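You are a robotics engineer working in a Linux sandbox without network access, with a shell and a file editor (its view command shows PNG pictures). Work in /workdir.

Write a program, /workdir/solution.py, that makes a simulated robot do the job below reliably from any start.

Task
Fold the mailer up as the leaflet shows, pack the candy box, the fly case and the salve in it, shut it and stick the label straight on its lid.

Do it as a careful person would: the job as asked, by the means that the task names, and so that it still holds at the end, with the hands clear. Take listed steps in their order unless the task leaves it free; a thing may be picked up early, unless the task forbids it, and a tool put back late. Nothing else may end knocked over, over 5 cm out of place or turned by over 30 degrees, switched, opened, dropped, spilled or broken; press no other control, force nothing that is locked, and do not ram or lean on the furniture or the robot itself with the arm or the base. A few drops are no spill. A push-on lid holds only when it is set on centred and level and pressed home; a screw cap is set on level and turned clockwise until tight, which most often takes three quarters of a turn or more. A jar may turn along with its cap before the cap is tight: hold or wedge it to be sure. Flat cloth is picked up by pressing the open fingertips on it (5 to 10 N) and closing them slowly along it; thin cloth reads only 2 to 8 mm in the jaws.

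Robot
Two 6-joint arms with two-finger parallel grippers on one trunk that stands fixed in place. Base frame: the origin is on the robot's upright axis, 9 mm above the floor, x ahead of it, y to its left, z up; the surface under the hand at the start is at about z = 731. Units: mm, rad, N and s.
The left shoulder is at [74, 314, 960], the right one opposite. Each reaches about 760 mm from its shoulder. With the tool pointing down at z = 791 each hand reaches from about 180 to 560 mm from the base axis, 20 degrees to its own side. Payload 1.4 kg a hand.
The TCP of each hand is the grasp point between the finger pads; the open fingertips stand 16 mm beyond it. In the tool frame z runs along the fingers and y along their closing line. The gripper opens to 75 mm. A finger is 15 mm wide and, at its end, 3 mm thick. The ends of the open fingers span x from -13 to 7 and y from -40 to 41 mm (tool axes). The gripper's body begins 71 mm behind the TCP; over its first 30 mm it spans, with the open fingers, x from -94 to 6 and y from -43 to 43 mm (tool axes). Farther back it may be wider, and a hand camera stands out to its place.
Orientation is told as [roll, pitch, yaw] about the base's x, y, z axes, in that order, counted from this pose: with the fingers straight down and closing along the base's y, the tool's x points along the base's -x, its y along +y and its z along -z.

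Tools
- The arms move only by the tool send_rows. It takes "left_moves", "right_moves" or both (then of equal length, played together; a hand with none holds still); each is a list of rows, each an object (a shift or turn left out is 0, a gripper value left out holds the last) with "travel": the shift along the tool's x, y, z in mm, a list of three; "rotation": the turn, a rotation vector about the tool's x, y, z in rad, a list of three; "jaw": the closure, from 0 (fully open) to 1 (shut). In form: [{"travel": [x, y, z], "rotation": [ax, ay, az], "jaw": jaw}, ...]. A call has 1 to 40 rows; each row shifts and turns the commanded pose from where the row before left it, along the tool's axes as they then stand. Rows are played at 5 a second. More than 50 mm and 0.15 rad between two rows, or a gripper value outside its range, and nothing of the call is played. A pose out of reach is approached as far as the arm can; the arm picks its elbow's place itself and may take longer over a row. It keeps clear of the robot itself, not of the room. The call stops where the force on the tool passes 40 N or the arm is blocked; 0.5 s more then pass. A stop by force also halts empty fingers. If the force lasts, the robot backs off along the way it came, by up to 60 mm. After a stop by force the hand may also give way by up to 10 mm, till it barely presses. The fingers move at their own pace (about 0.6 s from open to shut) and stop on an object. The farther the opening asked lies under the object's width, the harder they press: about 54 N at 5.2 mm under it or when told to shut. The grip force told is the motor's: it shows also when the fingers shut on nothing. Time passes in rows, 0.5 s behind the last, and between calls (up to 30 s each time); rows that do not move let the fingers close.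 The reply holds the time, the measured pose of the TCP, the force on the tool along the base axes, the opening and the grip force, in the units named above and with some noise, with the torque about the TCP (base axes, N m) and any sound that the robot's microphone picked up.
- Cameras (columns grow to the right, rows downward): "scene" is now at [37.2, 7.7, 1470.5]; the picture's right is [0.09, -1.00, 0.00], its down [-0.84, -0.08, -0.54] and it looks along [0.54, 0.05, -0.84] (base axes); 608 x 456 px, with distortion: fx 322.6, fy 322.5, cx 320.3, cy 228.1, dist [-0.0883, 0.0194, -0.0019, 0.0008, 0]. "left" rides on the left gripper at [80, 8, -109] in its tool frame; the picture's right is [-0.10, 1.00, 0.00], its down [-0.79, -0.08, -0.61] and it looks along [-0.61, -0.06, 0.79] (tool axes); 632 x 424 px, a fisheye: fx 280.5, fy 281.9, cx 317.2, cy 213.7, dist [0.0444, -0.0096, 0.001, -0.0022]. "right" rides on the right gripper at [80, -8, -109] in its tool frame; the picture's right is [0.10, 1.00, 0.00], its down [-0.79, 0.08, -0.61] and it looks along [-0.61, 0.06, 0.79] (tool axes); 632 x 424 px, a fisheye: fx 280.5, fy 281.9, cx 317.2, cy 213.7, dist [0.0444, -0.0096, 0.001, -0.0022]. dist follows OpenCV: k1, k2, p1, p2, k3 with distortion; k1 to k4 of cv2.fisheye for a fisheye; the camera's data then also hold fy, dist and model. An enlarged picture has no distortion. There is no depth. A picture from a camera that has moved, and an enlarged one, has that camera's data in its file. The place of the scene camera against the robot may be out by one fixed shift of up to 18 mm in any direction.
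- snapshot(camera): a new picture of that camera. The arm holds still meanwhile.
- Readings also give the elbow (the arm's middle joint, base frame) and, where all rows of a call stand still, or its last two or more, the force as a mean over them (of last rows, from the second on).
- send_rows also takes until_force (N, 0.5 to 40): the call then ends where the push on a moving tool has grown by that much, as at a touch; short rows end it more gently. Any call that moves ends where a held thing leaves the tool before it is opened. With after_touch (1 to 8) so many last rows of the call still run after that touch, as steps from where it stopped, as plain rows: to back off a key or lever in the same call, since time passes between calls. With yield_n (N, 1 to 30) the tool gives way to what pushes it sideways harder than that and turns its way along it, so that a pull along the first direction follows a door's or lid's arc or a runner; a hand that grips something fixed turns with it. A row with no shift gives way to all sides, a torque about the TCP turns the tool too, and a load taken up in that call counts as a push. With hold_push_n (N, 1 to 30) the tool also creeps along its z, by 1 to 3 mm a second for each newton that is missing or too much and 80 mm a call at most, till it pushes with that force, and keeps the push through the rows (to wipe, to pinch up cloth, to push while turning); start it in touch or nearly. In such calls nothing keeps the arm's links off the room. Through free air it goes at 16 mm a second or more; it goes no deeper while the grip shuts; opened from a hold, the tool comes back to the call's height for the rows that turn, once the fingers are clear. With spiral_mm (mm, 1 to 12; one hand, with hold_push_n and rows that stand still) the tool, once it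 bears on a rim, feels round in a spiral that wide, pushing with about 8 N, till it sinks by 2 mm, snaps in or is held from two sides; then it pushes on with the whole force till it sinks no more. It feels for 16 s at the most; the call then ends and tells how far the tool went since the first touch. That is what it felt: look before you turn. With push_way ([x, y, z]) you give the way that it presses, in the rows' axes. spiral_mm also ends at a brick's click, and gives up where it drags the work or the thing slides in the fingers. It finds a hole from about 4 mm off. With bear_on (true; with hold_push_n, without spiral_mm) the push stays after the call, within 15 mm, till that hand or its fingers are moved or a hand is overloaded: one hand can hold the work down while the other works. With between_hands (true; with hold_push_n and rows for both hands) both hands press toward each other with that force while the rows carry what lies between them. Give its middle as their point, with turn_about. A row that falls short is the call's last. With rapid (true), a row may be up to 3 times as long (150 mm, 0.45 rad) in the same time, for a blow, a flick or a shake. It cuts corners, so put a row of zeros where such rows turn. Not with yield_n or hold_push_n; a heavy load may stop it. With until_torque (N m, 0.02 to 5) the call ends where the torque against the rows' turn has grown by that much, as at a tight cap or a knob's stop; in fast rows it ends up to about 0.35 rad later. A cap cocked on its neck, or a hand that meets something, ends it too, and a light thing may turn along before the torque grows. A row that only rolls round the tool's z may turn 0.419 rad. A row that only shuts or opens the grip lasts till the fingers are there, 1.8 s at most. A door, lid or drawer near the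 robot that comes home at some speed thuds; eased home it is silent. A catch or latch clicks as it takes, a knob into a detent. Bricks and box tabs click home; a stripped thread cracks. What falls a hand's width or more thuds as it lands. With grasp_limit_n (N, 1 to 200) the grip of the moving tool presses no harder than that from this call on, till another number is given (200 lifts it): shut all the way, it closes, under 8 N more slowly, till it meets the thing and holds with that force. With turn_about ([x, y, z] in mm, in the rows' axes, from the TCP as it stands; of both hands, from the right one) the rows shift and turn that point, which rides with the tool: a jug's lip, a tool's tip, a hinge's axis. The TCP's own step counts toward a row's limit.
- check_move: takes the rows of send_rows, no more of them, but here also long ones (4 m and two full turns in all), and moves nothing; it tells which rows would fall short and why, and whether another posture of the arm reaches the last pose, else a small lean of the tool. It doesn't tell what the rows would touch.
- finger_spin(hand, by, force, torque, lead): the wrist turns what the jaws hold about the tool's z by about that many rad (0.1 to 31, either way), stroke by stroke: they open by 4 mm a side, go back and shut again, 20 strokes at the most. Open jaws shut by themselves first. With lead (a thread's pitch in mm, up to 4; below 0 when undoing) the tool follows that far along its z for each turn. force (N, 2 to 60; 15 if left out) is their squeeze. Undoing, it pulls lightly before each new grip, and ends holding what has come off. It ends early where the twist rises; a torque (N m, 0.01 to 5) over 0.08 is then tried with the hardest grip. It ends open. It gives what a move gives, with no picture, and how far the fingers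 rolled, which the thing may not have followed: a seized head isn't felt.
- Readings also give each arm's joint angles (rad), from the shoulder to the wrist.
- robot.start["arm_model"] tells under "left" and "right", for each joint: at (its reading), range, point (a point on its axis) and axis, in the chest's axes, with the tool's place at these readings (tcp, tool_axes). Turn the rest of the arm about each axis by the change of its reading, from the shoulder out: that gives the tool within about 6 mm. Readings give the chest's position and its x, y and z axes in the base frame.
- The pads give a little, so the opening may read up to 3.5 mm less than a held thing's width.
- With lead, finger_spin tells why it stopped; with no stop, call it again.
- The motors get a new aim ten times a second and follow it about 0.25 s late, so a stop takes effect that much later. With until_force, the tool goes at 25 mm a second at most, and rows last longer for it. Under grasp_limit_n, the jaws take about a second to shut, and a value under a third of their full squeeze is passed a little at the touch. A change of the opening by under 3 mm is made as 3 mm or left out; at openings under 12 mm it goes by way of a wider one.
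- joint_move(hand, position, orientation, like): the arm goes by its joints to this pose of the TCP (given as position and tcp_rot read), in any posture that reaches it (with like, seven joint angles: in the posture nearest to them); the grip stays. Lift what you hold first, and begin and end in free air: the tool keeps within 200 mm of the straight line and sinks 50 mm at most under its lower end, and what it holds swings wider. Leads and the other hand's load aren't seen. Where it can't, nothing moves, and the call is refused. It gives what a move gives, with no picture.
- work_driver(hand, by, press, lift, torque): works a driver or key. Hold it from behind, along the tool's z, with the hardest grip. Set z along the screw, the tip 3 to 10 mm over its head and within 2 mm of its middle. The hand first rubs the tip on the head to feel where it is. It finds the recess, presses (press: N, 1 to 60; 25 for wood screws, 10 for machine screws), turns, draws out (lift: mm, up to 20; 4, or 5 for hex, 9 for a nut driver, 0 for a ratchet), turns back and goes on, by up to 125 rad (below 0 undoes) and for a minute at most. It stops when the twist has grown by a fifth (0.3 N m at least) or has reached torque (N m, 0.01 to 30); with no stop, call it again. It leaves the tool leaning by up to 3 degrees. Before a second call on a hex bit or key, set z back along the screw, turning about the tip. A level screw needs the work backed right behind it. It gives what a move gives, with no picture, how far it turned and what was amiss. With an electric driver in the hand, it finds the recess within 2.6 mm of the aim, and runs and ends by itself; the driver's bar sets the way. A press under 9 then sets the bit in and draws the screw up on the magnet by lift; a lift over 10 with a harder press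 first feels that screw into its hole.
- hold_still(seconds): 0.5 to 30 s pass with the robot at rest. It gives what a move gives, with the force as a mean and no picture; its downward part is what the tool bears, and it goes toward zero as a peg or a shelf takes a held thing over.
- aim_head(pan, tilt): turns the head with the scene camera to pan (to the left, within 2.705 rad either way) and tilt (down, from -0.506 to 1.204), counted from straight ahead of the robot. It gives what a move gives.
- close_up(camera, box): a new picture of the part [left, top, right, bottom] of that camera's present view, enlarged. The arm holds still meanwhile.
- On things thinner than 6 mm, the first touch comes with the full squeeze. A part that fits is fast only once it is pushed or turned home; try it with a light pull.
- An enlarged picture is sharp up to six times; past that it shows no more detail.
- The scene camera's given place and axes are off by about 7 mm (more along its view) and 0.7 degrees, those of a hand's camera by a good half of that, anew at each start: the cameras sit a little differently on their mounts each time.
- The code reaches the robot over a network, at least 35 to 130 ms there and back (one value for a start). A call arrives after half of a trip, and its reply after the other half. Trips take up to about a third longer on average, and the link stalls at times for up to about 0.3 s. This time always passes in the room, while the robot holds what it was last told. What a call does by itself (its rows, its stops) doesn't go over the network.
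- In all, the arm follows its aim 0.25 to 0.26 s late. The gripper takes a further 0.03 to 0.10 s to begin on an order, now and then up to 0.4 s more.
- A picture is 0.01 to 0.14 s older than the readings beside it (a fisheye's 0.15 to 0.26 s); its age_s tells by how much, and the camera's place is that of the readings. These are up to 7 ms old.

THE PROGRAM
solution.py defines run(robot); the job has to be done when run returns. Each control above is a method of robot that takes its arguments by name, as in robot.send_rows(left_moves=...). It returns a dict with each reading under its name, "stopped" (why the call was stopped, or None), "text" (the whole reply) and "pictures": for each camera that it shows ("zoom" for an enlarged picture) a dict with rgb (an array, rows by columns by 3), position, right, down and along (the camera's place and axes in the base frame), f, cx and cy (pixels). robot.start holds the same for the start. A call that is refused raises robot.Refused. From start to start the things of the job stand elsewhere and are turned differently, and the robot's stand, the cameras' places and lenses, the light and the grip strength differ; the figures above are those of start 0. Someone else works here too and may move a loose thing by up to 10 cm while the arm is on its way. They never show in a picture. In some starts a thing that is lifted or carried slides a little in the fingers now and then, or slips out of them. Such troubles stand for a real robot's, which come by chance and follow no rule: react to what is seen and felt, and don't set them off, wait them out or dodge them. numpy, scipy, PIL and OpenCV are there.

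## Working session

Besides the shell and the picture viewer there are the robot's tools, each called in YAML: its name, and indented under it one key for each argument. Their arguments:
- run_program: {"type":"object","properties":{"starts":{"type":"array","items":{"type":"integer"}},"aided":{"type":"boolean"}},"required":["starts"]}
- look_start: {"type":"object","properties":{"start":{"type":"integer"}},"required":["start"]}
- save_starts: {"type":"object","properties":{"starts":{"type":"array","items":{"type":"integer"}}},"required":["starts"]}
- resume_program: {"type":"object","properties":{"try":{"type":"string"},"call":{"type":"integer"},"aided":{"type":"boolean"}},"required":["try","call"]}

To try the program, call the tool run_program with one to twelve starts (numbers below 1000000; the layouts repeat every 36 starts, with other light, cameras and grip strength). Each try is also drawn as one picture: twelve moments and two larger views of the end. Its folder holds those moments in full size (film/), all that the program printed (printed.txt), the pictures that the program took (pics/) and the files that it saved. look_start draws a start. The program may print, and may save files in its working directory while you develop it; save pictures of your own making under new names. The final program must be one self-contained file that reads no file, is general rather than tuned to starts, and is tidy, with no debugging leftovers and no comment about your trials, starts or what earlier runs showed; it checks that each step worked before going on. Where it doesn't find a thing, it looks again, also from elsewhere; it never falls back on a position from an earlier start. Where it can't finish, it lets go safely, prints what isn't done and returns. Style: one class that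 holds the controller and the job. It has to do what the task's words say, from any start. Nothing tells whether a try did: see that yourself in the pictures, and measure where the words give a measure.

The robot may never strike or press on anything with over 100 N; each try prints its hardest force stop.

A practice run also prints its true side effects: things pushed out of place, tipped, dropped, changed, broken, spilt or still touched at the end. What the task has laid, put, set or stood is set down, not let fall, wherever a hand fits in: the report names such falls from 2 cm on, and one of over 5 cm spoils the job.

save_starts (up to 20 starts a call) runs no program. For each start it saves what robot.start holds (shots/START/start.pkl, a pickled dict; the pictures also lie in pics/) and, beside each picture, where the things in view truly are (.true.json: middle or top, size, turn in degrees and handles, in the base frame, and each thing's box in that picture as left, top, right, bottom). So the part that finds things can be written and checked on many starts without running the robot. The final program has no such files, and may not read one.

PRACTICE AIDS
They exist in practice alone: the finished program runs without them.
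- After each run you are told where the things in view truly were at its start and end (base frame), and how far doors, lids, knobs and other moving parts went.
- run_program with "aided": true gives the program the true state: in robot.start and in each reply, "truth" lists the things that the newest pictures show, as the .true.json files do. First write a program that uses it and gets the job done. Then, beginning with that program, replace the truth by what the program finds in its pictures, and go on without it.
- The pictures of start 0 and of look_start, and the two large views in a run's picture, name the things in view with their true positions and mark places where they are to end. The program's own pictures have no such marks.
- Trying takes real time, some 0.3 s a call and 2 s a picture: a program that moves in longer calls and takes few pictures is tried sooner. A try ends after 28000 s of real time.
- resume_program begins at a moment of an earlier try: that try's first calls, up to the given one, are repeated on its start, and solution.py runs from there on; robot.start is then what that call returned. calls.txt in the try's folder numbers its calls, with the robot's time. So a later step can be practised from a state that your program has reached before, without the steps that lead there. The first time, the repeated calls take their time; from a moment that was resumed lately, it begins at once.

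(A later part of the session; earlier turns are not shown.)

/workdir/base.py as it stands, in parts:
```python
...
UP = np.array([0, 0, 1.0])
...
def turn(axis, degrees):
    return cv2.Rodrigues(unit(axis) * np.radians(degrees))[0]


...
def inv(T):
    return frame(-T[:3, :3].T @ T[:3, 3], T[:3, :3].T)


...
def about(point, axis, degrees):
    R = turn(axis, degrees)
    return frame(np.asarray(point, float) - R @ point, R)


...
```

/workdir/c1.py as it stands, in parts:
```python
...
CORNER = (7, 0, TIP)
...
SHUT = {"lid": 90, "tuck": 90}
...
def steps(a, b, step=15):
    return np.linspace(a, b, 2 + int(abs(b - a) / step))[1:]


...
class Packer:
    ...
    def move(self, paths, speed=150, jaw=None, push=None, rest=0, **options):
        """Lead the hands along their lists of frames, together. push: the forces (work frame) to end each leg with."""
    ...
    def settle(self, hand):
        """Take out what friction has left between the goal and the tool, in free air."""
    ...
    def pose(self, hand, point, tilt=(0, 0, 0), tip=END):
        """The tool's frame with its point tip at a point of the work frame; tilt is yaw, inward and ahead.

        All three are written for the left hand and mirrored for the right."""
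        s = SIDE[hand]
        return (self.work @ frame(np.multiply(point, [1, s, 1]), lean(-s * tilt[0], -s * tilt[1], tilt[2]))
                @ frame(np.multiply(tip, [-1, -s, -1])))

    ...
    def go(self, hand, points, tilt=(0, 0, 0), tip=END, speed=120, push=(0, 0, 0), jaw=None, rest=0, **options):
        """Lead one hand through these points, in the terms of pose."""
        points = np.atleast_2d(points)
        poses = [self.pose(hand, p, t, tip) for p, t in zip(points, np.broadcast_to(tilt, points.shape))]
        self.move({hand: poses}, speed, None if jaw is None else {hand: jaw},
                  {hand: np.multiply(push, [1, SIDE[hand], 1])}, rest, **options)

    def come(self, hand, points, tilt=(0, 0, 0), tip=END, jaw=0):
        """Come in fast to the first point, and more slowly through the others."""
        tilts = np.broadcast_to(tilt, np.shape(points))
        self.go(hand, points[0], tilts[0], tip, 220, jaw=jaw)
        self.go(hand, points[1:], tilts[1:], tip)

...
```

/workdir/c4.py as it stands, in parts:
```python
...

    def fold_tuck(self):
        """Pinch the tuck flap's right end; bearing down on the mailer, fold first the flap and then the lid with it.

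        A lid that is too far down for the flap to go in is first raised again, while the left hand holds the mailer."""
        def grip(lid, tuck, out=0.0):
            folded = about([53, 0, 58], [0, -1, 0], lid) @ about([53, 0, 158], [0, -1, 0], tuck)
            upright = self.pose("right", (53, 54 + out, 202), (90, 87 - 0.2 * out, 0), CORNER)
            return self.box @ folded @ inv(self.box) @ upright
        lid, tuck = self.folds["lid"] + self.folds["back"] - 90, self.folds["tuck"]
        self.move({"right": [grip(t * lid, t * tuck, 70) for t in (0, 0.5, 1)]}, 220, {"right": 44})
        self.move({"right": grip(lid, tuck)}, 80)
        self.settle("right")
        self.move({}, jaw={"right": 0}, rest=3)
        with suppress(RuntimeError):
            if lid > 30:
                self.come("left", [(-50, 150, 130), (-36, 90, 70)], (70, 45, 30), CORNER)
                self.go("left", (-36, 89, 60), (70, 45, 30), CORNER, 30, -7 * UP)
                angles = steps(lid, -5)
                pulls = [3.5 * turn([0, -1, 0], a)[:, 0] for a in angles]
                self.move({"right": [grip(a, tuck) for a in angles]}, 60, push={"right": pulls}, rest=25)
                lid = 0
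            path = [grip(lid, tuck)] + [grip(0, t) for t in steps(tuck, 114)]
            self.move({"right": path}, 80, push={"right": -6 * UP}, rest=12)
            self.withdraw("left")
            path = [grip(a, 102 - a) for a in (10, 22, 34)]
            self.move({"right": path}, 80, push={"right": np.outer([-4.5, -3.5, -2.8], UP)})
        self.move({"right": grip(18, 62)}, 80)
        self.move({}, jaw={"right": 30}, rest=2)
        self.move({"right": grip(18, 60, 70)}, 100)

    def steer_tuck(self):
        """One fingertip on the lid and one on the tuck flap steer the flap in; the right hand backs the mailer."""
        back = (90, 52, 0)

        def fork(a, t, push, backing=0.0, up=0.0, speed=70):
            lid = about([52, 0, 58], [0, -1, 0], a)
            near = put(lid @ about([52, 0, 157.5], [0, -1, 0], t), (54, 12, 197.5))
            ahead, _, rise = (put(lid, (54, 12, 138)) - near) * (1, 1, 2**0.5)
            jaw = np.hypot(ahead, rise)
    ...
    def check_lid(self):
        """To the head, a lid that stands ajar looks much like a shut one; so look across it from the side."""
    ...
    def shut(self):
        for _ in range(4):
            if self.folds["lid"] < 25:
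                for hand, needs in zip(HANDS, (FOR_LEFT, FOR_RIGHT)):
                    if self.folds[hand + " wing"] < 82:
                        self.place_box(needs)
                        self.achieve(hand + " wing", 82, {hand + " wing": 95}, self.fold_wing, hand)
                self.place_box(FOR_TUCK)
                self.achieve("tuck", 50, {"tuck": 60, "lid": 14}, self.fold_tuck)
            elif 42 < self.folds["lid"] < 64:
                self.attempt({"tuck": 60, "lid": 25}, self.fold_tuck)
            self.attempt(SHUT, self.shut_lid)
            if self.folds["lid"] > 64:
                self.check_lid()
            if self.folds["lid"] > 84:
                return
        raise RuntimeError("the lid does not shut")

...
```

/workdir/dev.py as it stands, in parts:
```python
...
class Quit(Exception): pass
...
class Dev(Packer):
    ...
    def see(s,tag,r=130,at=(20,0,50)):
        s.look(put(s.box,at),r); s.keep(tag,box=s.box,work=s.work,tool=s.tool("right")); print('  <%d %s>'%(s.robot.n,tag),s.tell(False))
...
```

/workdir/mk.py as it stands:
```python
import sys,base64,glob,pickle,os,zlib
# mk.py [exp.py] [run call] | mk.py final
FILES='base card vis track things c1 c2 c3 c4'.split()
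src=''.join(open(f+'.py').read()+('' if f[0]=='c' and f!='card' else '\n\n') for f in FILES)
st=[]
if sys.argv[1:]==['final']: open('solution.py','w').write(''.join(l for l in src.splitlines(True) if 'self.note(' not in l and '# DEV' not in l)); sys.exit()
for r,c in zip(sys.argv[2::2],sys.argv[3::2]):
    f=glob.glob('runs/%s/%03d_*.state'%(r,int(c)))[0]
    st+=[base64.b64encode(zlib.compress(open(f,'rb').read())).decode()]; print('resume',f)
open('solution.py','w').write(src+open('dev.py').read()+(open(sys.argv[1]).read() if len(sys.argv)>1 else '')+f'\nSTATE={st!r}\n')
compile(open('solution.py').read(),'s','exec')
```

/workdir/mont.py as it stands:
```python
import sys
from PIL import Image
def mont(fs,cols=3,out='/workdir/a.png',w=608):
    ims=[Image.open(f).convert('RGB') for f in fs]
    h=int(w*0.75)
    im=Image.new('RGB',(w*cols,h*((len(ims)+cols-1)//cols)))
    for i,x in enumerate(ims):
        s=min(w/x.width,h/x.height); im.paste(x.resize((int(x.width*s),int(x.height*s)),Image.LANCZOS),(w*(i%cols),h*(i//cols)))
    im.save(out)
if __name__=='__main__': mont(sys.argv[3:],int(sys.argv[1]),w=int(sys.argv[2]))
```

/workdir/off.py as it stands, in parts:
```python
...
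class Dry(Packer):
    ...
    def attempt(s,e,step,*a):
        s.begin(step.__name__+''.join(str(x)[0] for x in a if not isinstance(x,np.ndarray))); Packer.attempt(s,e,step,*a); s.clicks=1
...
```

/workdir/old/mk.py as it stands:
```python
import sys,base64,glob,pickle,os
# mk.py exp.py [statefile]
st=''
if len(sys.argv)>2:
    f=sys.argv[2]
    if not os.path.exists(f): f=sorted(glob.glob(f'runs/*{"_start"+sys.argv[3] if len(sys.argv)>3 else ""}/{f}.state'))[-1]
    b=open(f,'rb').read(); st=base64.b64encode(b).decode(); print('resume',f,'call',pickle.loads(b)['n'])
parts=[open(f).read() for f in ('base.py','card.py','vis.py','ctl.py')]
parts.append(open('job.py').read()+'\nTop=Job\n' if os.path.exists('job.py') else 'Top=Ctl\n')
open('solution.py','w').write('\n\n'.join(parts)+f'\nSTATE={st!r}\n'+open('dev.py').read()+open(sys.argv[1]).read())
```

```bash
cd /workdir && for r in 111 112; do cut -c1-170 runs/${r}_start737/printed.txt | grep -v '^ *$' | head -50; echo; done
```

```text
[792 fold_tuck] 1348s lid~18 tuck=60~56 | err 2,-1,0.3 at 452,44,6
[817 shut_lid] 1401s lid~94 tuck~81 | err 2,-0,0.0 at 459,41,-1
  # above -0.14703934
781 fold_tuck:9 R 55,123,209 e -1,1,0 F -5,-2,-1 w43.7 | lid=-1
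786 fold_tuck:22 R -0,50,140 e -6,-3,3 F -3,2,9 w2.2 | lid=10 tuck=108 x=440 y=50 yaw=10
787 fold_tuck:25 R -48,56,134 e 4,3,3 F 2,1,4 w2.4 | B=91 lid=33 tuck=71 y=46 yaw=7
788 fold_tuck:26 R -27,54,165 e 1,0,4 F -0,0,-1 w1.9 | lid=18 tuck=62 y=48
789 fold_tuck:27 R -26,54,164 e 2,0,2 F -1,-0,0 w30.0 | lid=14 tuck=60
801 fork:7 L 5,20,151 e -1,-3,-1 F 0,-0,2 w63.1  R 73,108,94 e 1,0,2 F -1,0,2 w0.0 | lid=17 tuck=62
802 fork:7 L -11,13,135 e 7,2,3 F 5,-0,3 w53.3  R 73,108,94 e 1,0,2 F 0,-1,1 w0.0 | lid=30 tuck=78
803 fork:7 L -19,8,120 e 13,4,5 F 5,-0,3 w53.3  R 73,108,94 e 1,0,2 F 0,1,1 w0.0 | lid=37 tuck=93
806 fork:7 L -25,4,110 e 9,5,3 F 1,1,2 w50.4  R 58,-9,39 e -2,-1,-3 F -2,1,0 w0.0 | lid=43 tuck=101 y=46 yaw=5
807 fork:7 L -29,2,103 e 3,4,-0 F -1,1,1 w50.4  R 65,-6,43 e 5,2,1 F 5,-1,-1 w0.0 | lid=46 tuck=104 x=442
808 fork:7 L -26,2,102 e 5,6,1 F 1,1,2 w50.4  R 63,-6,42 e 3,2,0 F 2,-0,0 w0.0 | lid=48 tuck=109 yaw=2
809 fork:7 L -31,2,89 e 0,7,-7 F -1,2,3 w50.4  R 63,-8,42 e 3,0,-0 F 10,-3,-1 w0.0 | lid=58 tuck=106 x=445
810 fork:7 L -36,-8,79 e 2,-1,1 F -4,2,5 w53.0  R 66,-6,41 e 6,2,-1 F 2,-1,-1 w0.0 | lid=64 tuck=109 x=447 y=43 yaw=0
811 steer_tuck:28 L -41,-12,73 e 2,-1,-6 F -2,1,4 w43.2  R 74,15,71 e -1,-1,-1 F -4,0,1 w0.0 | lid=79 tuck=99
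813 shut_lid:6 L -49,-10,61 e 0,-2,-4 F -3,1,8 w43.0 | lid=92 tuck=88

[835 fold_tuck] 1452s lid~44 Lw=98~76 | err 1,-1,0.0 at 506,52,7
[858 shut_lid] 1502s lid~57 Lw=98~77 Rw~75 | err 1,-0,0.4 at 483,42,14
[875 fold_tuck] 1552s lid~30 tuck=53~50 Rw~88 | err 1,-1,-0.4 at 498,47,16
[898 shut_lid] 1604s lid~93 tuck=50~81 | err 1,-1,0.4 at 505,50,11
  # above 0.18280132
[920 fold_tuck] 1662s lid~25 tuck~49 Rw~99 | err 1,-1,0.2 at 518,53,11
[945 shut_lid] 1715s lid~91 tuck=51~80 | err 1,-0,0.4 at 529,54,7
  # above 0.18501371
[966 fold_tuck] 1773s lid~24 tuck~50 | err 1,-1,0.2 at 542,57,7
[989 shut_lid] 1823s lid~90 tuck~79 Lw~100 | err 1,-0,0.5 at 551,57,1
  # above 0.18417116
817 fold_tuck:9 R -63,124,62 e 6,2,-24 F -1,0,2 w43.7 | lid=53
818 fold_tuck:10 R -67,57,86 e 2,3,0 F -2,2,-1 w43.7 | lid=51 x=461 y=82 yaw=-7
825 fold_tuck:15 L -35,88,72 e -1,1,-3 F -5,2,2 w0.0 | tuck=60 x=476 y=58 yaw=-2
827 fold_tuck:19 R 29,62,170 e 15,9,-7 F -1,-0,-2 w0.0 | lid=30 tuck=46 x=489 y=47 z=752 yaw=6 tilt=10
828 fold_tuck:22 R -2,53,101 e -8,-1,-36 F -2,1,2 w0.0 | lid=46 x=492 y=56 z=738 tilt=0
831 fold_tuck:26 R -26,52,161 e 2,-1,-1 F -2,-1,0 w0.0 | lid=42
842 fork:7 L -30,16,121 e 1,3,-4 F 1,-0,2 w58.8  R 78,110,89 e 6,2,-3 F 2,-0,0 w0.0 | lid=48 tuck=50
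843 fork:7 L -31,13,114 e -3,6,-9 F 1,1,1 w52.8  R 78,110,89 e 6,2,-3 F 1,0,-1 w0.0 | lid=55 tuck=52
844 fork:7 L -26,9,108 e 5,6,-7 F 4,-1,0 w52.8  R 78,110,89 e 6,2,-3 F 3,-0,1 w0.0 | lid=63
847 fork:7 L -27,6,103 e 7,7,-4 F 2,-1,0 w49.7  R 63,-9,46 e 3,-1,4 F 4,-2,-0 w0.0 | lid=71
848 fork:7 L -30,5,99 e 2,8,-5 F 1,0,1 w49.9  R 65,-8,48 e 5,-0,6 F 7,-2,-2 w0.0 | lid=75
850 fork:7 L -22,0,96 e 9,6,0 F 3,0,1 w49.7  R 65,-7,47 e 5,1,5 F 4,-1,-1 w0.0 | lid=79
851 fork:7 L -24,-5,88 e 14,2,10 F -0,1,7 w52.3  R 67,-10,57 e 7,-2,15 F -4,1,1 w0.0 | lid=86 tuck=48 x=498 y=52
854 shut_lid:6 L -32,1,69 e 17,8,4 F -1,3,10 w44.4 | tuck=46
857 withdraw:4 L -222,379,260 e -1,0,3 F -3,-0,-3 w44.4  R -321,415,257 e -1,-0,-0 F 2,1,0 w0.0 | tuck=48
859 fold_tuck:9 R -78,121,97 e 2,-1,-6 F 0,1,0 w44.4 | lid=53
863 fold_tuck:12 R -81,53,103 e -0,-0,-0 F 1,0,0 w2.2 | lid=61 tuck=39 x=475 y=48 yaw=16
864 fold_tuck:15 L -51,149,128 e -3,2,-7 F 1,0,3 w0.0 | tuck=38
867 fold_tuck:19 R 32,54,192 e 3,-0,-6 F -4,1,-0 w2.2 | lid=-0 tuck=41 y=45
868 fold_tuck:22 R 4,55,142 e -2,1,4 F -4,3,7 w2.4 | lid=12 tuck=107 x=479 y=47
869 withdraw:4 L -144,408,255 e 1,1,-3 F -2,-1,-4 w0.0 | B=89 lid=43 tuck=94 x=483 y=49 z=757 tilt=21
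870 fold_tuck:25 R -57,52,123 e -4,-2,-8 F -1,-0,2 w2.2 | B=91 lid=47 tuck=52 x=486 z=739 tilt=0
871 fold_tuck:26 R -29,53,158 e -1,-1,-4 F -1,-0,-3 w2.2 | lid=27
882 fork:7 L -14,20,140 e -3,1,-3 F -1,0,2 w61.9  R 76,111,91 e 4,3,-1 F -5,1,-0 w0.0 | lid=31 tuck=55
883 fork:7 L -18,15,130 e 0,4,-2 F 4,-1,-0 w53.0  R 76,112,91 e 4,4,-1 F -4,0,-0 w0.0 | lid=40 tuck=64 x=484
884 fork:7 L -30,9,111 e 2,6,-4 F 4,0,1 w53.0  R 76,112,91 e 4,4,-1 F -5,1,0 w0.0 | lid=52 tuck=73
886 steer_tuck:23 R 55,-4,27 e -5,4,-15 F -2,0,1 w0.0 | tuck=71
887 fork:7 L -33,5,101 e 0,6,-6 F -2,0,0 w50.2  R 69,-5,53 e 9,3,11 F 4,-2,1 w0.0 | lid=57 tuck=78 x=490 y=52 yaw=14
888 fork:7 L -29,4,100 e 3,7,-4 F 2,-1,1 w50.2  R 70,-5,52 e 10,3,10 F 6,-1,1 w0.0 | lid=59 tuck=87
889 fork:7 L -32,1,95 e -1,5,-5 F -1,-0,1 w50.2  R 71,-5,56 e 11,3,14 F 10,-3,1 w0.0 | lid=60 tuck=93 x=492
890 fork:7 L -30,-0,93 e 2,5,-3 F -2,-0,4 w50.2  R 60,-13,57 e -0,-5,15 F -6,3,2 w0.0 | lid=62 tuck=97 x=496
891 fork:7 L -38,0,74 e 1,7,-3 F -6,2,4 w53.3  R 62,-12,58 e 2,-4,16 F -4,2,2 w0.0 | lid=72 tuck=91 y=54 yaw=12
892 steer_tuck:28 L -43,-9,72 e 0,2,-7 F -2,-0,3 w44.4  R 78,14,76 e 3,-2,4 F -3,1,1 w0.0 | lid=81 tuck=62 x=498
894 shut_lid:6 L -42,-12,69 e 7,-4,4 F -4,3,9 w44.2 | lid=86 tuck=49
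899 check_lid:2 L -29,170,149 e 1,0,-1 F -3,-0,-0 w74.9 | lid=53
908 fold_tuck:12 R -78,53,102 e -1,-1,-4 F 1,-1,-0 w2.2 | lid=59 tuck=44 x=497 yaw=12
912 fold_tuck:19 R 32,54,189 e 6,0,-5 F -3,1,-0 w2.2 | lid=-5 tuck=51 x=495 y=52 yaw=10
913 fold_tuck:22 R -0,55,141 e -7,1,4 F -5,3,8 w2.2 | lid=14 tuck=106 x=501 yaw=13
914 withdraw:4 L -193,392,256 e 3,-1,-1 F -1,-1,-2 w0.0 | B=89 lid=41 tuck=94 x=504 y=54 z=754 tilt=18
```

```bash
cd /workdir && python3 - <<'E'
s=open('c4.py').read()
i=s.index('    def fold_tuck(self):'); j=s.index('    def steer_tuck(self):')
new='''    def on_tuck(self, lid, tuck, out=0.0):
        """The right hand's pinch on the tuck flap's end, with the lid and the flap at these angles."""
        folded = about([53, 0, 58], [0, -1, 0], lid) @ about([53, 0, 158], [0, -1, 0], tuck)
        upright = self.pose("right", (53, 54 + out, 202), (90, 87 - 0.2 * out, 0), CORNER)
        return self.box @ folded @ inv(self.box) @ upright

    def raise_lid(self, lid, tuck):
        """Bend the lid back by the pinched flap, while the left hand holds the mailer down."""
        self.come("left", [(-50, 150, 130), (-36, 90, 70)], (70, 45, 30), CORNER)
        self.go("left", (-36, 89, 60), (70, 45, 30), CORNER, 30, -10 * UP)
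        angles = steps(lid, -22)
        pulls = [3.5 * turn([0, -1, 0], a)[:, 0] for a in angles]
        self.move({"right": [self.on_tuck(a, tuck) for a in angles]}, 60, push={"right": pulls}, rest=25)

    def fold_tuck(self):
        """Pinch the tuck flap's right end and fold it, bearing down on the mailer.

        For the flap to go in, the lid has to lean a little: an upright one is bent down, a low one is raised."""
        grip = self.on_tuck
        lid, tuck = self.folds["lid"] + self.folds["back"] - 90, self.folds["tuck"]
        self.move({"right": [grip(t * lid, t * tuck, 70) for t in (0, 0.5, 1)]}, 220, {"right": 44})
        self.move({"right": grip(lid, tuck)}, 80)
        self.settle("right")
        self.move({}, jaw={"right": 0}, rest=3)
        with suppress(RuntimeError):
            if lid > 25:
                self.raise_lid(lid, tuck)
            self.move({"right": [grip(0, t) for t in (tuck, *steps(tuck, 114))]}, 80, push={"right": -6 * UP}, rest=12)
            if lid < 10:
                path = [grip(a, 102 - a) for a in (10, 22, 34)]
                self.move({"right": path}, 80, push={"right": np.outer([-4.5, -3.5, -2.8], UP)})
        self.move({"right": grip(18, 62)}, 80)
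        self.move({}, jaw={"right": 30}, rest=2)
        self.move({"right": grip(18, 60, 70)}, 100)

'''
s=s[:i]+new+s[j:]
a='''            elif 42 < self.folds["lid"] < 64:
                self.attempt({"tuck": 60, "lid": 25}, self.fold_tuck)
            self.attempt(SHUT, self.shut_lid)
            if self.folds["lid"] > 64:
'''
b='''            elif self.folds["lid"] < 64:
                self.attempt({"tuck": 60, "lid": 18}, self.fold_tuck)
            self.attempt(SHUT, self.shut_lid)
            if self.folds["lid"] > 45:
'''
assert a in s; open('c4.py','w').write(s.replace(a,b))
E
cat > e.py <<'E'
def exp(s):
    s.state=s.robot.start
    try:
        if s.folds['lid']>45: s.check_lid()
        s.shut()
    finally: print(''.join(l for l in open('trace.txt') if 'lid=' in l or 'tuck=' in l))
E
python3 mk.py e.py 108_start737 780 108_start737 816
```

```text
resume runs/108_start737/780_fold_wing_r.state
resume runs/108_start737/816_shut_lid.state
```

resume_program:
  try: "108_start737"
  call: 816
  aided: true

```text
start 737: the program ran to its end; ended at 1618 s after 88 calls; force stops 0; side effects: none; picture: runs/113_start737/film.png
truly, at the start (base frame, mm): mailer middle [477.0, -100.0, 738.0], turned -93.0 degrees; candy box middle [456.0, 235.0, 745.0], turned -80.0 degrees; mailer inside top [481.0, -100.0, 740.0], turned -93.0 degrees; fly case middle [526.0, 382.0, 745.0], turned -32.0 degrees; salve middle [362.0, 114.0, 745.0], turned 2.0 degrees; label middle [469.0, -368.0, 812.0], turned -125.0 degrees; mailer front wall middle [397.0, -96.0, 738.0], turned to 0.0 degrees (shut 90.0, open 0.0); mailer right front ear middle [392.0, -208.0, 738.0], turned to -0.0 degrees (shut 90.0, open 0.0); mailer right outer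 wall middle [471.0, -222.0, 738.0], turned to -0.0 degrees (shut 90.0, open 0.0); mailer left front ear middle [404.0, 16.0, 738.0], turned to -0.0 degrees (shut 90.0, open 0.0); mailer right wall top middle [469.0, -255.0, 738.0], turned to -0.0 degrees (shut 90.0, open 0.0); mailer right inner wall middle [467.0, -286.0, 738.0], turned to -0.0 degrees (shut 90.0, open 0.0); mailer left outer wall middle [483.0, 22.0, 738.0], turned to -0.0 degrees (shut 90.0, open 0.0); mailer right back ear middle [550.0, -216.0, 738.0], turned to 0.0 degrees (shut 90.0, open 0.0); mailer back wall middle [557.0, -104.0, 738.0], turned to -0.0 degrees (shut 90.0, open 0.0); mailer left wall top middle [485.0, 55.0, 738.0], turned to -0.0 degrees (shut 90.0, open 0.0)
truly, at the end (base frame, mm): mailer middle [478.0, 34.0, 738.0], turned -90.0 degrees; label middle [469.0, -368.0, 812.0], turned -125.0 degrees; label feeder middle [506.0, -394.0, 774.0], turned -125.0 degrees; mailer left wall top middle [478.0, 125.0, 797.0], turned to 83.6 degrees (shut 90.0, open 0.0); mailer left front ear middle [449.0, 125.0, 766.0], turned to 89.4 degrees (shut 90.0, open 0.0); mailer left outer wall middle [478.0, 128.0, 768.0], turned to 89.5 degrees (shut 90.0, open 0.0); mailer left inner wall middle [478.0, 121.0, 769.0], turned to 95.7 degrees (shut 90.0, open 0.0); mailer left lid wing middle [479.0, 114.0, 773.0], turned to 97.3 degrees (shut 90.0, open 0.0)
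truly, parts that move: mailer front wall turns from 90 (shut) to 0 (open) degrees: 0 at the start, 0 to 91.3 on the way, 89.2 at the end; mailer right front ear turns from 90 (shut) to 0 (open) degrees: -0 at the start, -0 to 89.5 on the way, 89.4 at the end; mailer right outer wall turns from 90 (shut) to 0 (open) degrees: -0 at the start, -0 to 89.5 on the way, 89.5 at the end; mailer left front ear turns from 90 (shut) to 0 (open) degrees: -0 at the start, -0 to 90.1 on the way, 89.4 at the end; mailer right wall top turns from 90 (shut) to 0 (open) degrees: -0 at the start, -0 to 87.4 on the way, 87.3 at the end; mailer right inner wall turns from 90 (shut) to 0 (open) degrees: -0 at the start, -0 to 92 on the way, 92 at the end; mailer left outer wall turns from 90 (shut) to 0 (open) degrees: -0 at the start, -0 to 90.5 on the way, 89.5 at the end; mailer right back ear turns from 90 (shut) to 0 (open) degrees: 0 at the start, 0 to 0 on the way, 0 at the end
```

```bash
cd /workdir && for r in 113; do cut -c1-170 runs/${r}_start737/printed.txt | grep -v '^ *$' | head -40; echo; done
```

```text
  # above 0.18070745
[836 fold_tuck] 1456s lid~40 tuck=46~59 Lt=84~90 Lw=98~83 | err 1,-0,0.1 at 493,43,0
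[861 shut_lid] 1506s lid~95 tuck=46~81 Li=96~90 Lw=98~68 Rw~70 | err 1,-1,-0.0 at 473,37,3
  # above 0.18047245
[880 fold_tuck] 1561s lid~10 tuck~57 Lw=98~82 Rw~82 | err 1,-1,-0.2 at 483,32,3
[901 shut_lid] 1608s lid~93 tuck~81 Lw=97~66 Rw~72 | err 1,-0,-0.4 at 490,31,-0
  # above -0.1030732
817 check_lid:2 L -30,169,147 e 0,-1,-3 F -3,0,0 w74.9 | lid=53
825 fold_tuck:9 R -78,53,107 e -1,-0,1 F 1,-1,-0 w2.4 | lid=62 tuck=40 x=463 y=47 z=744 tilt=3
830 raise_lid:6 R 83,61,192 e 16,7,-4 F -2,1,2 w2.2 | lid=29 tuck=35 x=480 y=42 z=771 yaw=-4 tilt=35
831 fold_tuck:13 R -2,54,115 e -8,0,-22 F -3,2,4 w2.2 | B=89 lid=78 tuck=66 x=495 y=48 z=768 yaw=1
832 fold_tuck:17 R -28,54,156 e -0,1,-6 F 2,0,-4 w2.2 | lid=35 tuck=44 Lt=84 x=481 z=739 tilt=0
833 fold_tuck:18 R -29,54,157 e -0,1,-5 F 2,-0,-2 w30.0 | lid=40
837 steer_tuck:14 R 18,169,150 e -2,-1,-0 F -6,-0,-2 w0.0 | lid=42
845 fork:7 L -28,13,123 e -1,2,-4 F 2,0,1 w55.2  R 75,108,94 e 3,0,2 F 1,0,2 w0.0 | lid=49 tuck=51
846 fork:7 L -28,11,118 e -5,2,-10 F -3,1,-0 w52.3  R 75,108,94 e 3,0,2 F 0,0,1 w0.0 | lid=52
847 fork:7 L -29,10,109 e 3,7,-6 F 1,-0,0 w52.3  R 75,108,94 e 3,0,2 F 1,1,1 w0.0 | lid=62
850 fork:7 L -27,6,103 e 6,7,-4 F 3,0,0 w52.3  R 59,-8,36 e -1,-0,-6 F -3,1,1 w0.0 | lid=71
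851 fork:7 L -27,6,101 e 5,8,-3 F 3,-0,1 w49.2  R 56,-9,39 e -4,-1,-3 F -6,2,-0 w0.0 | lid=75 yaw=-1
852 fork:7 L -23,3,99 e 8,7,-1 F 2,-0,2 w49.2  R 62,-7,40 e 2,1,-2 F -4,1,-1 w0.0 | lid=76
853 fork:7 L -25,0,95 e 6,5,-0 F 4,-1,1 w49.2  R 62,-7,40 e 2,1,-2 F -2,1,-1 w0.0 | lid=81
854 fork:7 L -29,-3,88 e 9,4,10 F 1,2,6 w53.0  R 62,-7,40 e 2,1,-2 F -2,0,-1 w0.0 | lid=86 tuck=49 x=481
855 steer_tuck:28 L -33,-5,75 e 10,6,-3 F 2,0,2 w43.9  R 75,14,74 e 0,-2,2 F 3,-2,0 w0.0 | tuck=47 x=469 y=41 yaw=3
857 shut_lid:6 L -32,1,69 e 18,8,4 F -1,3,8 w43.9 | tuck=44
860 withdraw:4 L -250,358,261 e 2,0,3 F 2,1,-1 w44.2  R -253,441,258 e 1,-1,1 F -0,-0,-1 w0.0 | tuck=46
862 check_lid:2 L -31,169,146 e -1,-1,-4 F -6,0,-2 w74.9 | lid=53
869 fold_tuck:9 R -80,54,103 e -3,0,-2 F 0,-1,3 w2.4 | lid=65 tuck=37 x=469 y=38 z=743 yaw=5 tilt=3
874 raise_lid:6 R 72,56,192 e 5,3,-4 F -5,1,1 w2.2 | B=89 lid=-23 tuck=52 x=465 y=33 z=740 yaw=1 tilt=1
875 fold_tuck:13 R 3,57,144 e -3,3,7 F -4,4,9 w2.2 | lid=13 tuck=106 x=473 y=37 z=738 yaw=5
876 fold_tuck:17 R -27,57,163 e 2,3,1 F 2,1,-2 w2.2 | lid=21 tuck=59 x=470 y=35 yaw=3
877 fold_tuck:18 R -27,56,162 e 1,2,0 F 2,-0,-1 w30.0 | lid=13
881 steer_tuck:14 R 21,172,152 e 1,2,2 F 1,0,0 w0.0 | B=90 lid=6 tuck=61
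885 fork:7 L 24,27,153 e 2,1,-5 F 3,-0,0 w65.8  R 73,109,90 e 1,1,-2 F -1,0,0 w0.0 | lid=12
886 fork:7 L -17,12,131 e 2,1,-1 F 6,-1,0 w52.8  R 73,109,90 e 1,1,-2 F -2,1,0 w0.0 | lid=36 tuck=71
887 fork:7 L -29,8,114 e 3,5,-1 F 3,-1,1 w52.8  R 73,109,90 e 1,1,-2 F -1,1,0 w0.0 | lid=46 tuck=81
890 fork:7 L -32,5,104 e 2,6,-3 F 2,-0,1 w49.9  R 63,-5,37 e 3,3,-5 F 2,1,-1 w0.0 | lid=51 tuck=90
891 fork:7 L -33,3,101 e -1,6,-3 F 2,-0,1 w49.9  R 64,-5,37 e 4,3,-5 F 2,1,-0 w0.0 | lid=53 tuck=95
892 fork:7 L -34,0,96 e -4,5,-4 F -1,0,2 w49.9  R 68,-6,43 e 8,2,1 F 7,-0,0 w0.0 | lid=55 tuck=100 x=474
893 fork:7 L -35,-0,92 e -3,5,-3 F -4,1,2 w50.2  R 64,-6,44 e 4,2,2 F 2,-0,0 w0.0 | lid=57 tuck=104 x=476 yaw=1
894 fork:7 L -34,-4,80 e 4,4,2 F -2,1,4 w53.0  R 63,-6,44 e 3,2,2 F 0,0,0 w0.0 | lid=64 tuck=109
```

```bash
cd /workdir && grep -E "raise_lid" runs/113_start737/trace.txt; grep -E "fold_tuck:1[56] L" runs/112_start737/trace.txt runs/108_start737/trace.txt | cut -c1-140
```

```text
826 raise_lid:2 L -53,148,130 e -5,2,-6 F 0,0,3 w0.0 | 
827 raise_lid:2 L -35,88,73 e -1,1,-3 F -3,1,2 w0.0 | 
828 raise_lid:3 L -38,87,66 e -4,2,1 F -5,2,16 w0.0 | 
830 raise_lid:6 R 83,61,192 e 16,7,-4 F -2,1,2 w2.2 | lid=29 tuck=35 x=480 y=42 z=771 yaw=-4 tilt=35
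870 raise_lid:2 L -52,144,129 e -4,-2,-6 F -0,0,2 w0.0 | 
871 raise_lid:2 L -35,86,74 e -1,-1,-1 F -3,1,2 w0.0 | 
872 raise_lid:3 L -35,87,69 e -1,1,4 F -6,3,20 w0.0 | 
874 raise_lid:6 R 72,56,192 e 5,3,-4 F -5,1,1 w2.2 | B=89 lid=-23 tuck=52 x=465 y=33 z=740 yaw=1 tilt=1
runs/112_start737/trace.txt:824 fold_tuck:15 L -53,146,132 e -5,-1,-4 F -1,1,0 w0.0 | 
runs/112_start737/trace.txt:825 fold_tuck:15 L -35,88,72 e -1,1,-3 F -5,2,2 w0.0 | tuck=60 x=476 y=58 yaw=-2
runs/112_start737/trace.txt:826 fold_tuck:16 L -69,103,27 e -35,18,-38 F -1,1,-0 w0.0 | 
runs/112_start737/trace.txt:864 fold_tuck:15 L -51,149,128 e -3,2,-7 F 1,0,3 w0.0 | tuck=38
runs/112_start737/trace.txt:865 fold_tuck:15 L -34,88,73 e 0,1,-2 F -4,2,2 w0.0 | 
runs/112_start737/trace.txt:866 fold_tuck:16 L -33,90,69 e 1,4,4 F -2,3,14 w0.0 | 
runs/112_start737/trace.txt:909 fold_tuck:15 L -49,149,132 e -1,2,-3 F -1,1,2 w0.0 | 
runs/112_start737/trace.txt:910 fold_tuck:15 L -33,87,74 e 1,1,-2 F -4,1,1 w0.0 | 
runs/112_start737/trace.txt:911 fold_tuck:16 L -35,88,67 e -1,3,2 F -5,2,13 w0.0 | 
runs/112_start737/trace.txt:955 fold_tuck:15 L -50,147,131 e -2,1,-5 F -2,-1,1 w0.0 | z=740
runs/112_start737/trace.txt:956 fold_tuck:15 L -33,86,73 e 1,-0,-2 F -4,1,1 w0.0 | 
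runs/112_start737/trace.txt:957 fold_tuck:16 L -28,87,68 e 6,2,3 F -2,2,10 w0.0 | 
runs/108_start737/trace.txt:824 fold_tuck:15 L -53,145,131 e -5,-1,-4 F 2,0,2 w0.0 | 
runs/108_start737/trace.txt:825 fold_tuck:15 L -34,87,73 e -0,1,-3 F -2,2,2 w0.0 | x=479 y=60 yaw=-2
runs/108_start737/trace.txt:826 fold_tuck:16 L -69,100,28 e -35,15,-37 F -2,-0,2 w0.0 | tuck=59
runs/108_start737/trace.txt:869 fold_tuck:15 L -52,147,131 e -4,1,-5 F 0,-0,2 w0.0 | 
runs/108_start737/trace.txt:870 fold_tuck:15 L -34,85,71 e 0,-1,-4 F -4,3,1 w0.0 | 
runs/108_start737/trace.txt:871 fold_tuck:16 L -33,85,68 e 1,-1,2 F -1,1,11 w0.0 | 
runs/108_start737/trace.txt:913 fold_tuck:15 L -50,147,128 e -2,1,-8 F -1,1,2 w0.0 | 
runs/108_start737/trace.txt:914 fold_tuck:15 L -34,85,72 e 0,-1,-4 F -4,2,0 w0.0 | 
runs/108_start737/trace.txt:915 fold_tuck:16 L -32,81,67 e 2,-4,1 F 1,-0,8 w0.0 | Lt=87 Li=92
```

```bash
cd /workdir && cat > e.py <<'E'
def raise_lid(self, lid, tuck):
    self.come("left", [(-50, 150, 130), (-36, 90, 70)], (70, 45, 30), CORNER)
    self.go("left", (-36, 89, 60), (70, 45, 30), CORNER, 30, -10 * UP)
    self.see('held',90,(0,40,60))
    for a in steps(lid,-22):
        self.move({"right": self.on_tuck(a, tuck)}, 60, push={"right": 3.5 * turn([0, -1, 0], a)[:, 0],"left":-10*UP})
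        if a>20: self.see('r',90,(0,40,60))
    self.move({},push={"right": 3.5 * turn([0, -1, 0], a)[:, 0],"left":-10*UP},rest=25)
    raise Quit()
Dev.raise_lid=raise_lid
def exp(s):
    s.state=s.robot.start
    try:
        if s.folds['lid']>45: s.check_lid()
        s.shut()
    finally: print(''.join(l for l in open('trace.txt') if 'lid=' in l or 'raise' in l))
E
python3 mk.py e.py 108_start737 816
```

```text
resume runs/108_start737/816_shut_lid.state
```

resume_program:
  try: "108_start737"
  call: 816
  aided: true

```text
start 737: the program ran to its end; ended at 1440 s after 20 calls; force stops 0; side effects: gift mailer flap is still touched; gift mailer left roll is still touched; picture: runs/114_start737/film.png
truly, at the start (base frame, mm): mailer middle [477.0, -100.0, 738.0], turned -93.0 degrees; candy box middle [456.0, 235.0, 745.0], turned -80.0 degrees; mailer inside top [481.0, -100.0, 740.0], turned -93.0 degrees; fly case middle [526.0, 382.0, 745.0], turned -32.0 degrees; salve middle [362.0, 114.0, 745.0], turned 2.0 degrees; label middle [469.0, -368.0, 812.0], turned -125.0 degrees; mailer front wall middle [397.0, -96.0, 738.0], turned to 0.0 degrees (shut 90.0, open 0.0); mailer right front ear middle [392.0, -208.0, 738.0], turned to -0.0 degrees (shut 90.0, open 0.0); mailer right outer wall middle [471.0, -222.0, 738.0], turned to -0.0 degrees (shut 90.0, open 0.0); mailer left front ear middle [404.0, 16.0, 738.0], turned to -0.0 degrees (shut 90.0, open 0.0); mailer right wall top middle [469.0, -255.0, 738.0], turned to -0.0 degrees (shut 90.0, open 0.0); mailer right inner wall middle [467.0, -286.0, 738.0], turned to -0.0 degrees (shut 90.0, open 0.0); mailer left outer wall middle [483.0, 22.0, 738.0], turned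 to -0.0 degrees (shut 90.0, open 0.0); mailer right back ear middle [550.0, -216.0, 738.0], turned to 0.0 degrees (shut 90.0, open 0.0); mailer back wall middle [557.0, -104.0, 738.0], turned to -0.0 degrees (shut 90.0, open 0.0); mailer left wall top middle [485.0, 55.0, 738.0], turned to -0.0 degrees (shut 90.0, open 0.0)
truly, at the end (base frame, mm): mailer middle [457.0, 44.0, 742.0], turned -92.0 degrees; candy box middle [473.0, 21.0, 753.0], turned -90.0 degrees; mailer inside top [461.0, 44.0, 744.0], turned -92.0 degrees; fly case middle [486.0, 50.0, 769.0], turned -89.0 degrees; salve middle [480.0, 89.0, 750.0], turned -63.0 degrees; label middle [469.0, -368.0, 812.0], turned -125.0 degrees; mailer left front ear middle [431.0, 135.0, 766.0], turned to 90.0 degrees (shut 90.0, open 0.0); mailer left wall top middle [459.0, 136.0, 797.0], turned to 84.0 degrees (shut 90.0, open 0.0); mailer left outer wall middle [459.0, 138.0, 768.0], turned to 90.3 degrees (shut 90.0, open 0.0); mailer left inner wall middle [459.0, 131.0, 769.0], turned to 95.3 degrees (shut 90.0, open 0.0); mailer tuck flap middle [545.0, 48.0, 910.0], turned to 56.0 degrees (shut 90.0, open 0.0); mailer right lid wing middle [513.0, -32.0, 858.0], turned to 97.5 degrees (shut 90.0, open 0.0); mailer lid middle [534.0, 46.0, 844.0], turned to -26.7 degrees (shut 90.0, open 0.0); mailer front wall middle [406.0, 46.0, 771.0], turned to 90.6 degrees (shut 90.0, open 0.0); mailer left lid wing middle [518.0, 126.0, 851.0], turned to 98.5 degrees (shut 90.0, open 0.0); mailer back wall middle [509.0, 44.0, 771.0], turned to 88.4 degrees (shut 90.0, open 0.0)
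truly, parts that move: mailer front wall turns from 90 (shut) to 0 (open) degrees: 0 at the start, 0 to 90.8 on the way, 90.6 at the end; mailer right front ear turns from 90 (shut) to 0 (open) degrees: -0 at the start, -0 to 89.5 on the way, 89.5 at the end; mailer right outer wall turns from 90 (shut) to 0 (open) degrees: -0 at the start, -0 to 89.5 on the way, 89.5 at the end; mailer left front ear turns from 90 (shut) to 0 (open) degrees: -0 at the start, -0 to 90.1 on the way, 90 at the end; mailer right wall top turns from 90 (shut) to 0 (open) degrees: -0 at the start, -0 to 87.4 on the way, 87.4 at the end; mailer right inner wall turns from 90 (shut) to 0 (open) degrees: -0 at the start, -0 to 91.9 on the way, 91.9 at the end; mailer left outer wall turns from 90 (shut) to 0 (open) degrees: -0 at the start, -0 to 90.5 on the way, 90.3 at the end; mailer right back ear turns from 90 (shut) to 0 (open) degrees: 0 at the start, 0 to 0 on the way, 0 at the end
```

```bash
cd /workdir && cut -c1-170 runs/114_start737/printed.txt | grep -v '^ *$' | head -40; python3 mont.py 3 520 runs/114_start737/v_*_held.png runs/114_start737/v_*_r.png
```

```text
  # above 0.18070745
  <827 held> tuck=37 Rt=87 Ri=92 Rw=98 | err -7,4,-1.1 tilt4
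  <829 r> lid=40 tuck=54 | err -3,6,1.9 tilt2
  <831 r> lid=22 tuck=59 | err -1,7,3.9
817 check_lid:2 L -30,169,147 e 0,-1,-3 F -3,0,0 w74.9 | lid=53
823 fold_tuck:9 R -81,53,104 e -4,-0,-1 F 0,-1,1 w2.4 | lid=65 tuck=38 x=463 y=48 z=744 tilt=3
824 raise_lid:1 L -52,147,130 e -4,1,-6 F -1,1,3 w0.0 | 
825 raise_lid:1 L -36,86,71 e -2,-0,-4 F -4,2,2 w0.0 | 
826 raise_lid:2 L -36,87,69 e -2,2,4 F -6,4,20 w0.0 | 
828 raise_lid:5 R -59,53,144 e 5,-0,11 F -1,-0,-2 w2.2  L -31,87,68 e 3,2,3 F -2,2,13 w0.0 | lid=40 tuck=54 x=459 y=45 z=742 yaw=0
830 raise_lid:5 R -33,58,166 e 11,5,10 F -3,3,0 w2.2  L -32,87,67 e 2,2,2 F -2,2,12 w0.0 | lid=22 tuck=59 x=456 z=740 yaw=-2 tilt=1
832 raise_lid:5 R -9,60,179 e 11,6,4 F -3,2,-2 w2.2  L -32,88,67 e 2,2,1 F -2,2,12 w0.0 | lid=10
833 raise_lid:5 R 15,56,189 e 9,3,1 F -2,-0,-3 w2.2  L -33,84,68 e 1,-1,2 F -2,0,13 w0.0 | lid=-2 tuck=56
834 raise_lid:5 R 43,55,194 e 6,1,-2 F -7,-1,1 w2.2  L -32,85,68 e 2,-0,3 F -2,1,14 w0.0 | lid=-14 z=742
835 raise_lid:5 R 74,56,192 e 8,3,-4 F -5,1,2 w2.2  L -32,85,68 e 2,-0,3 F -3,1,14 w0.0 | B=88 lid=-27
836 raise_lid:7 R 75,56,192 e 8,3,-4 F -4,1,2 w2.2  L -33,85,67 e 1,-0,1 F -2,0,12 w0.0 | 
EXC Quit() [('exp', 2042), ('shut', 1785), ('attempt', 2000), ('attempt', 1173), ('fold_tuck', 1714), ('raise_lid', 2036)]
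```

View /workdir/a.png

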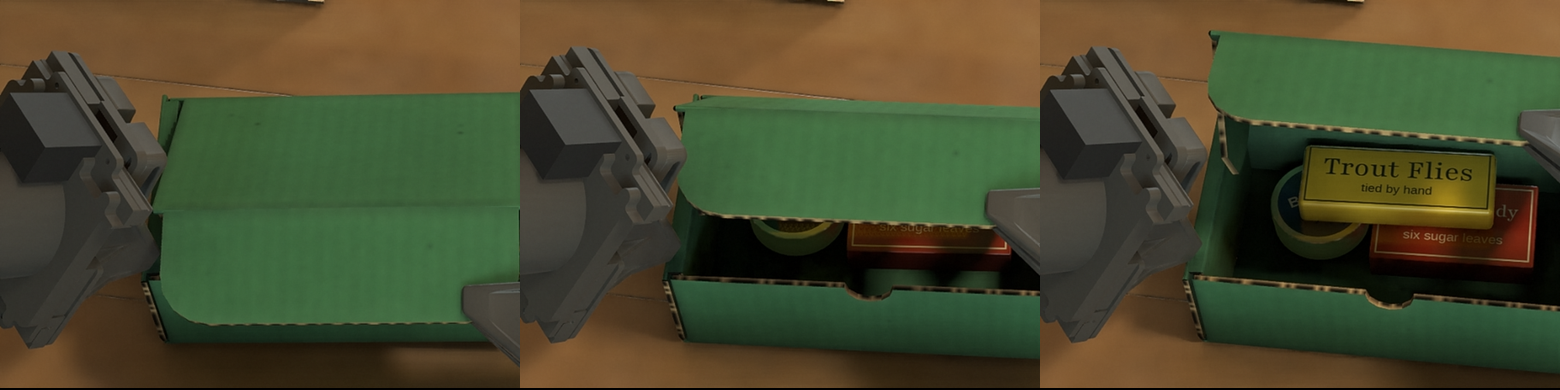

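```bash
cd /workdir && python3 mk.py final && python3 lint.py; python3 mk.py && mkdir -p old/v115 && cp base.py card.py vis.py track.py things.py c?.py old/v115/
```

```text
unused def run
unused def __init__
undefined set()
unused const []
long [] blank3 0 ['print(', 'print(']
```

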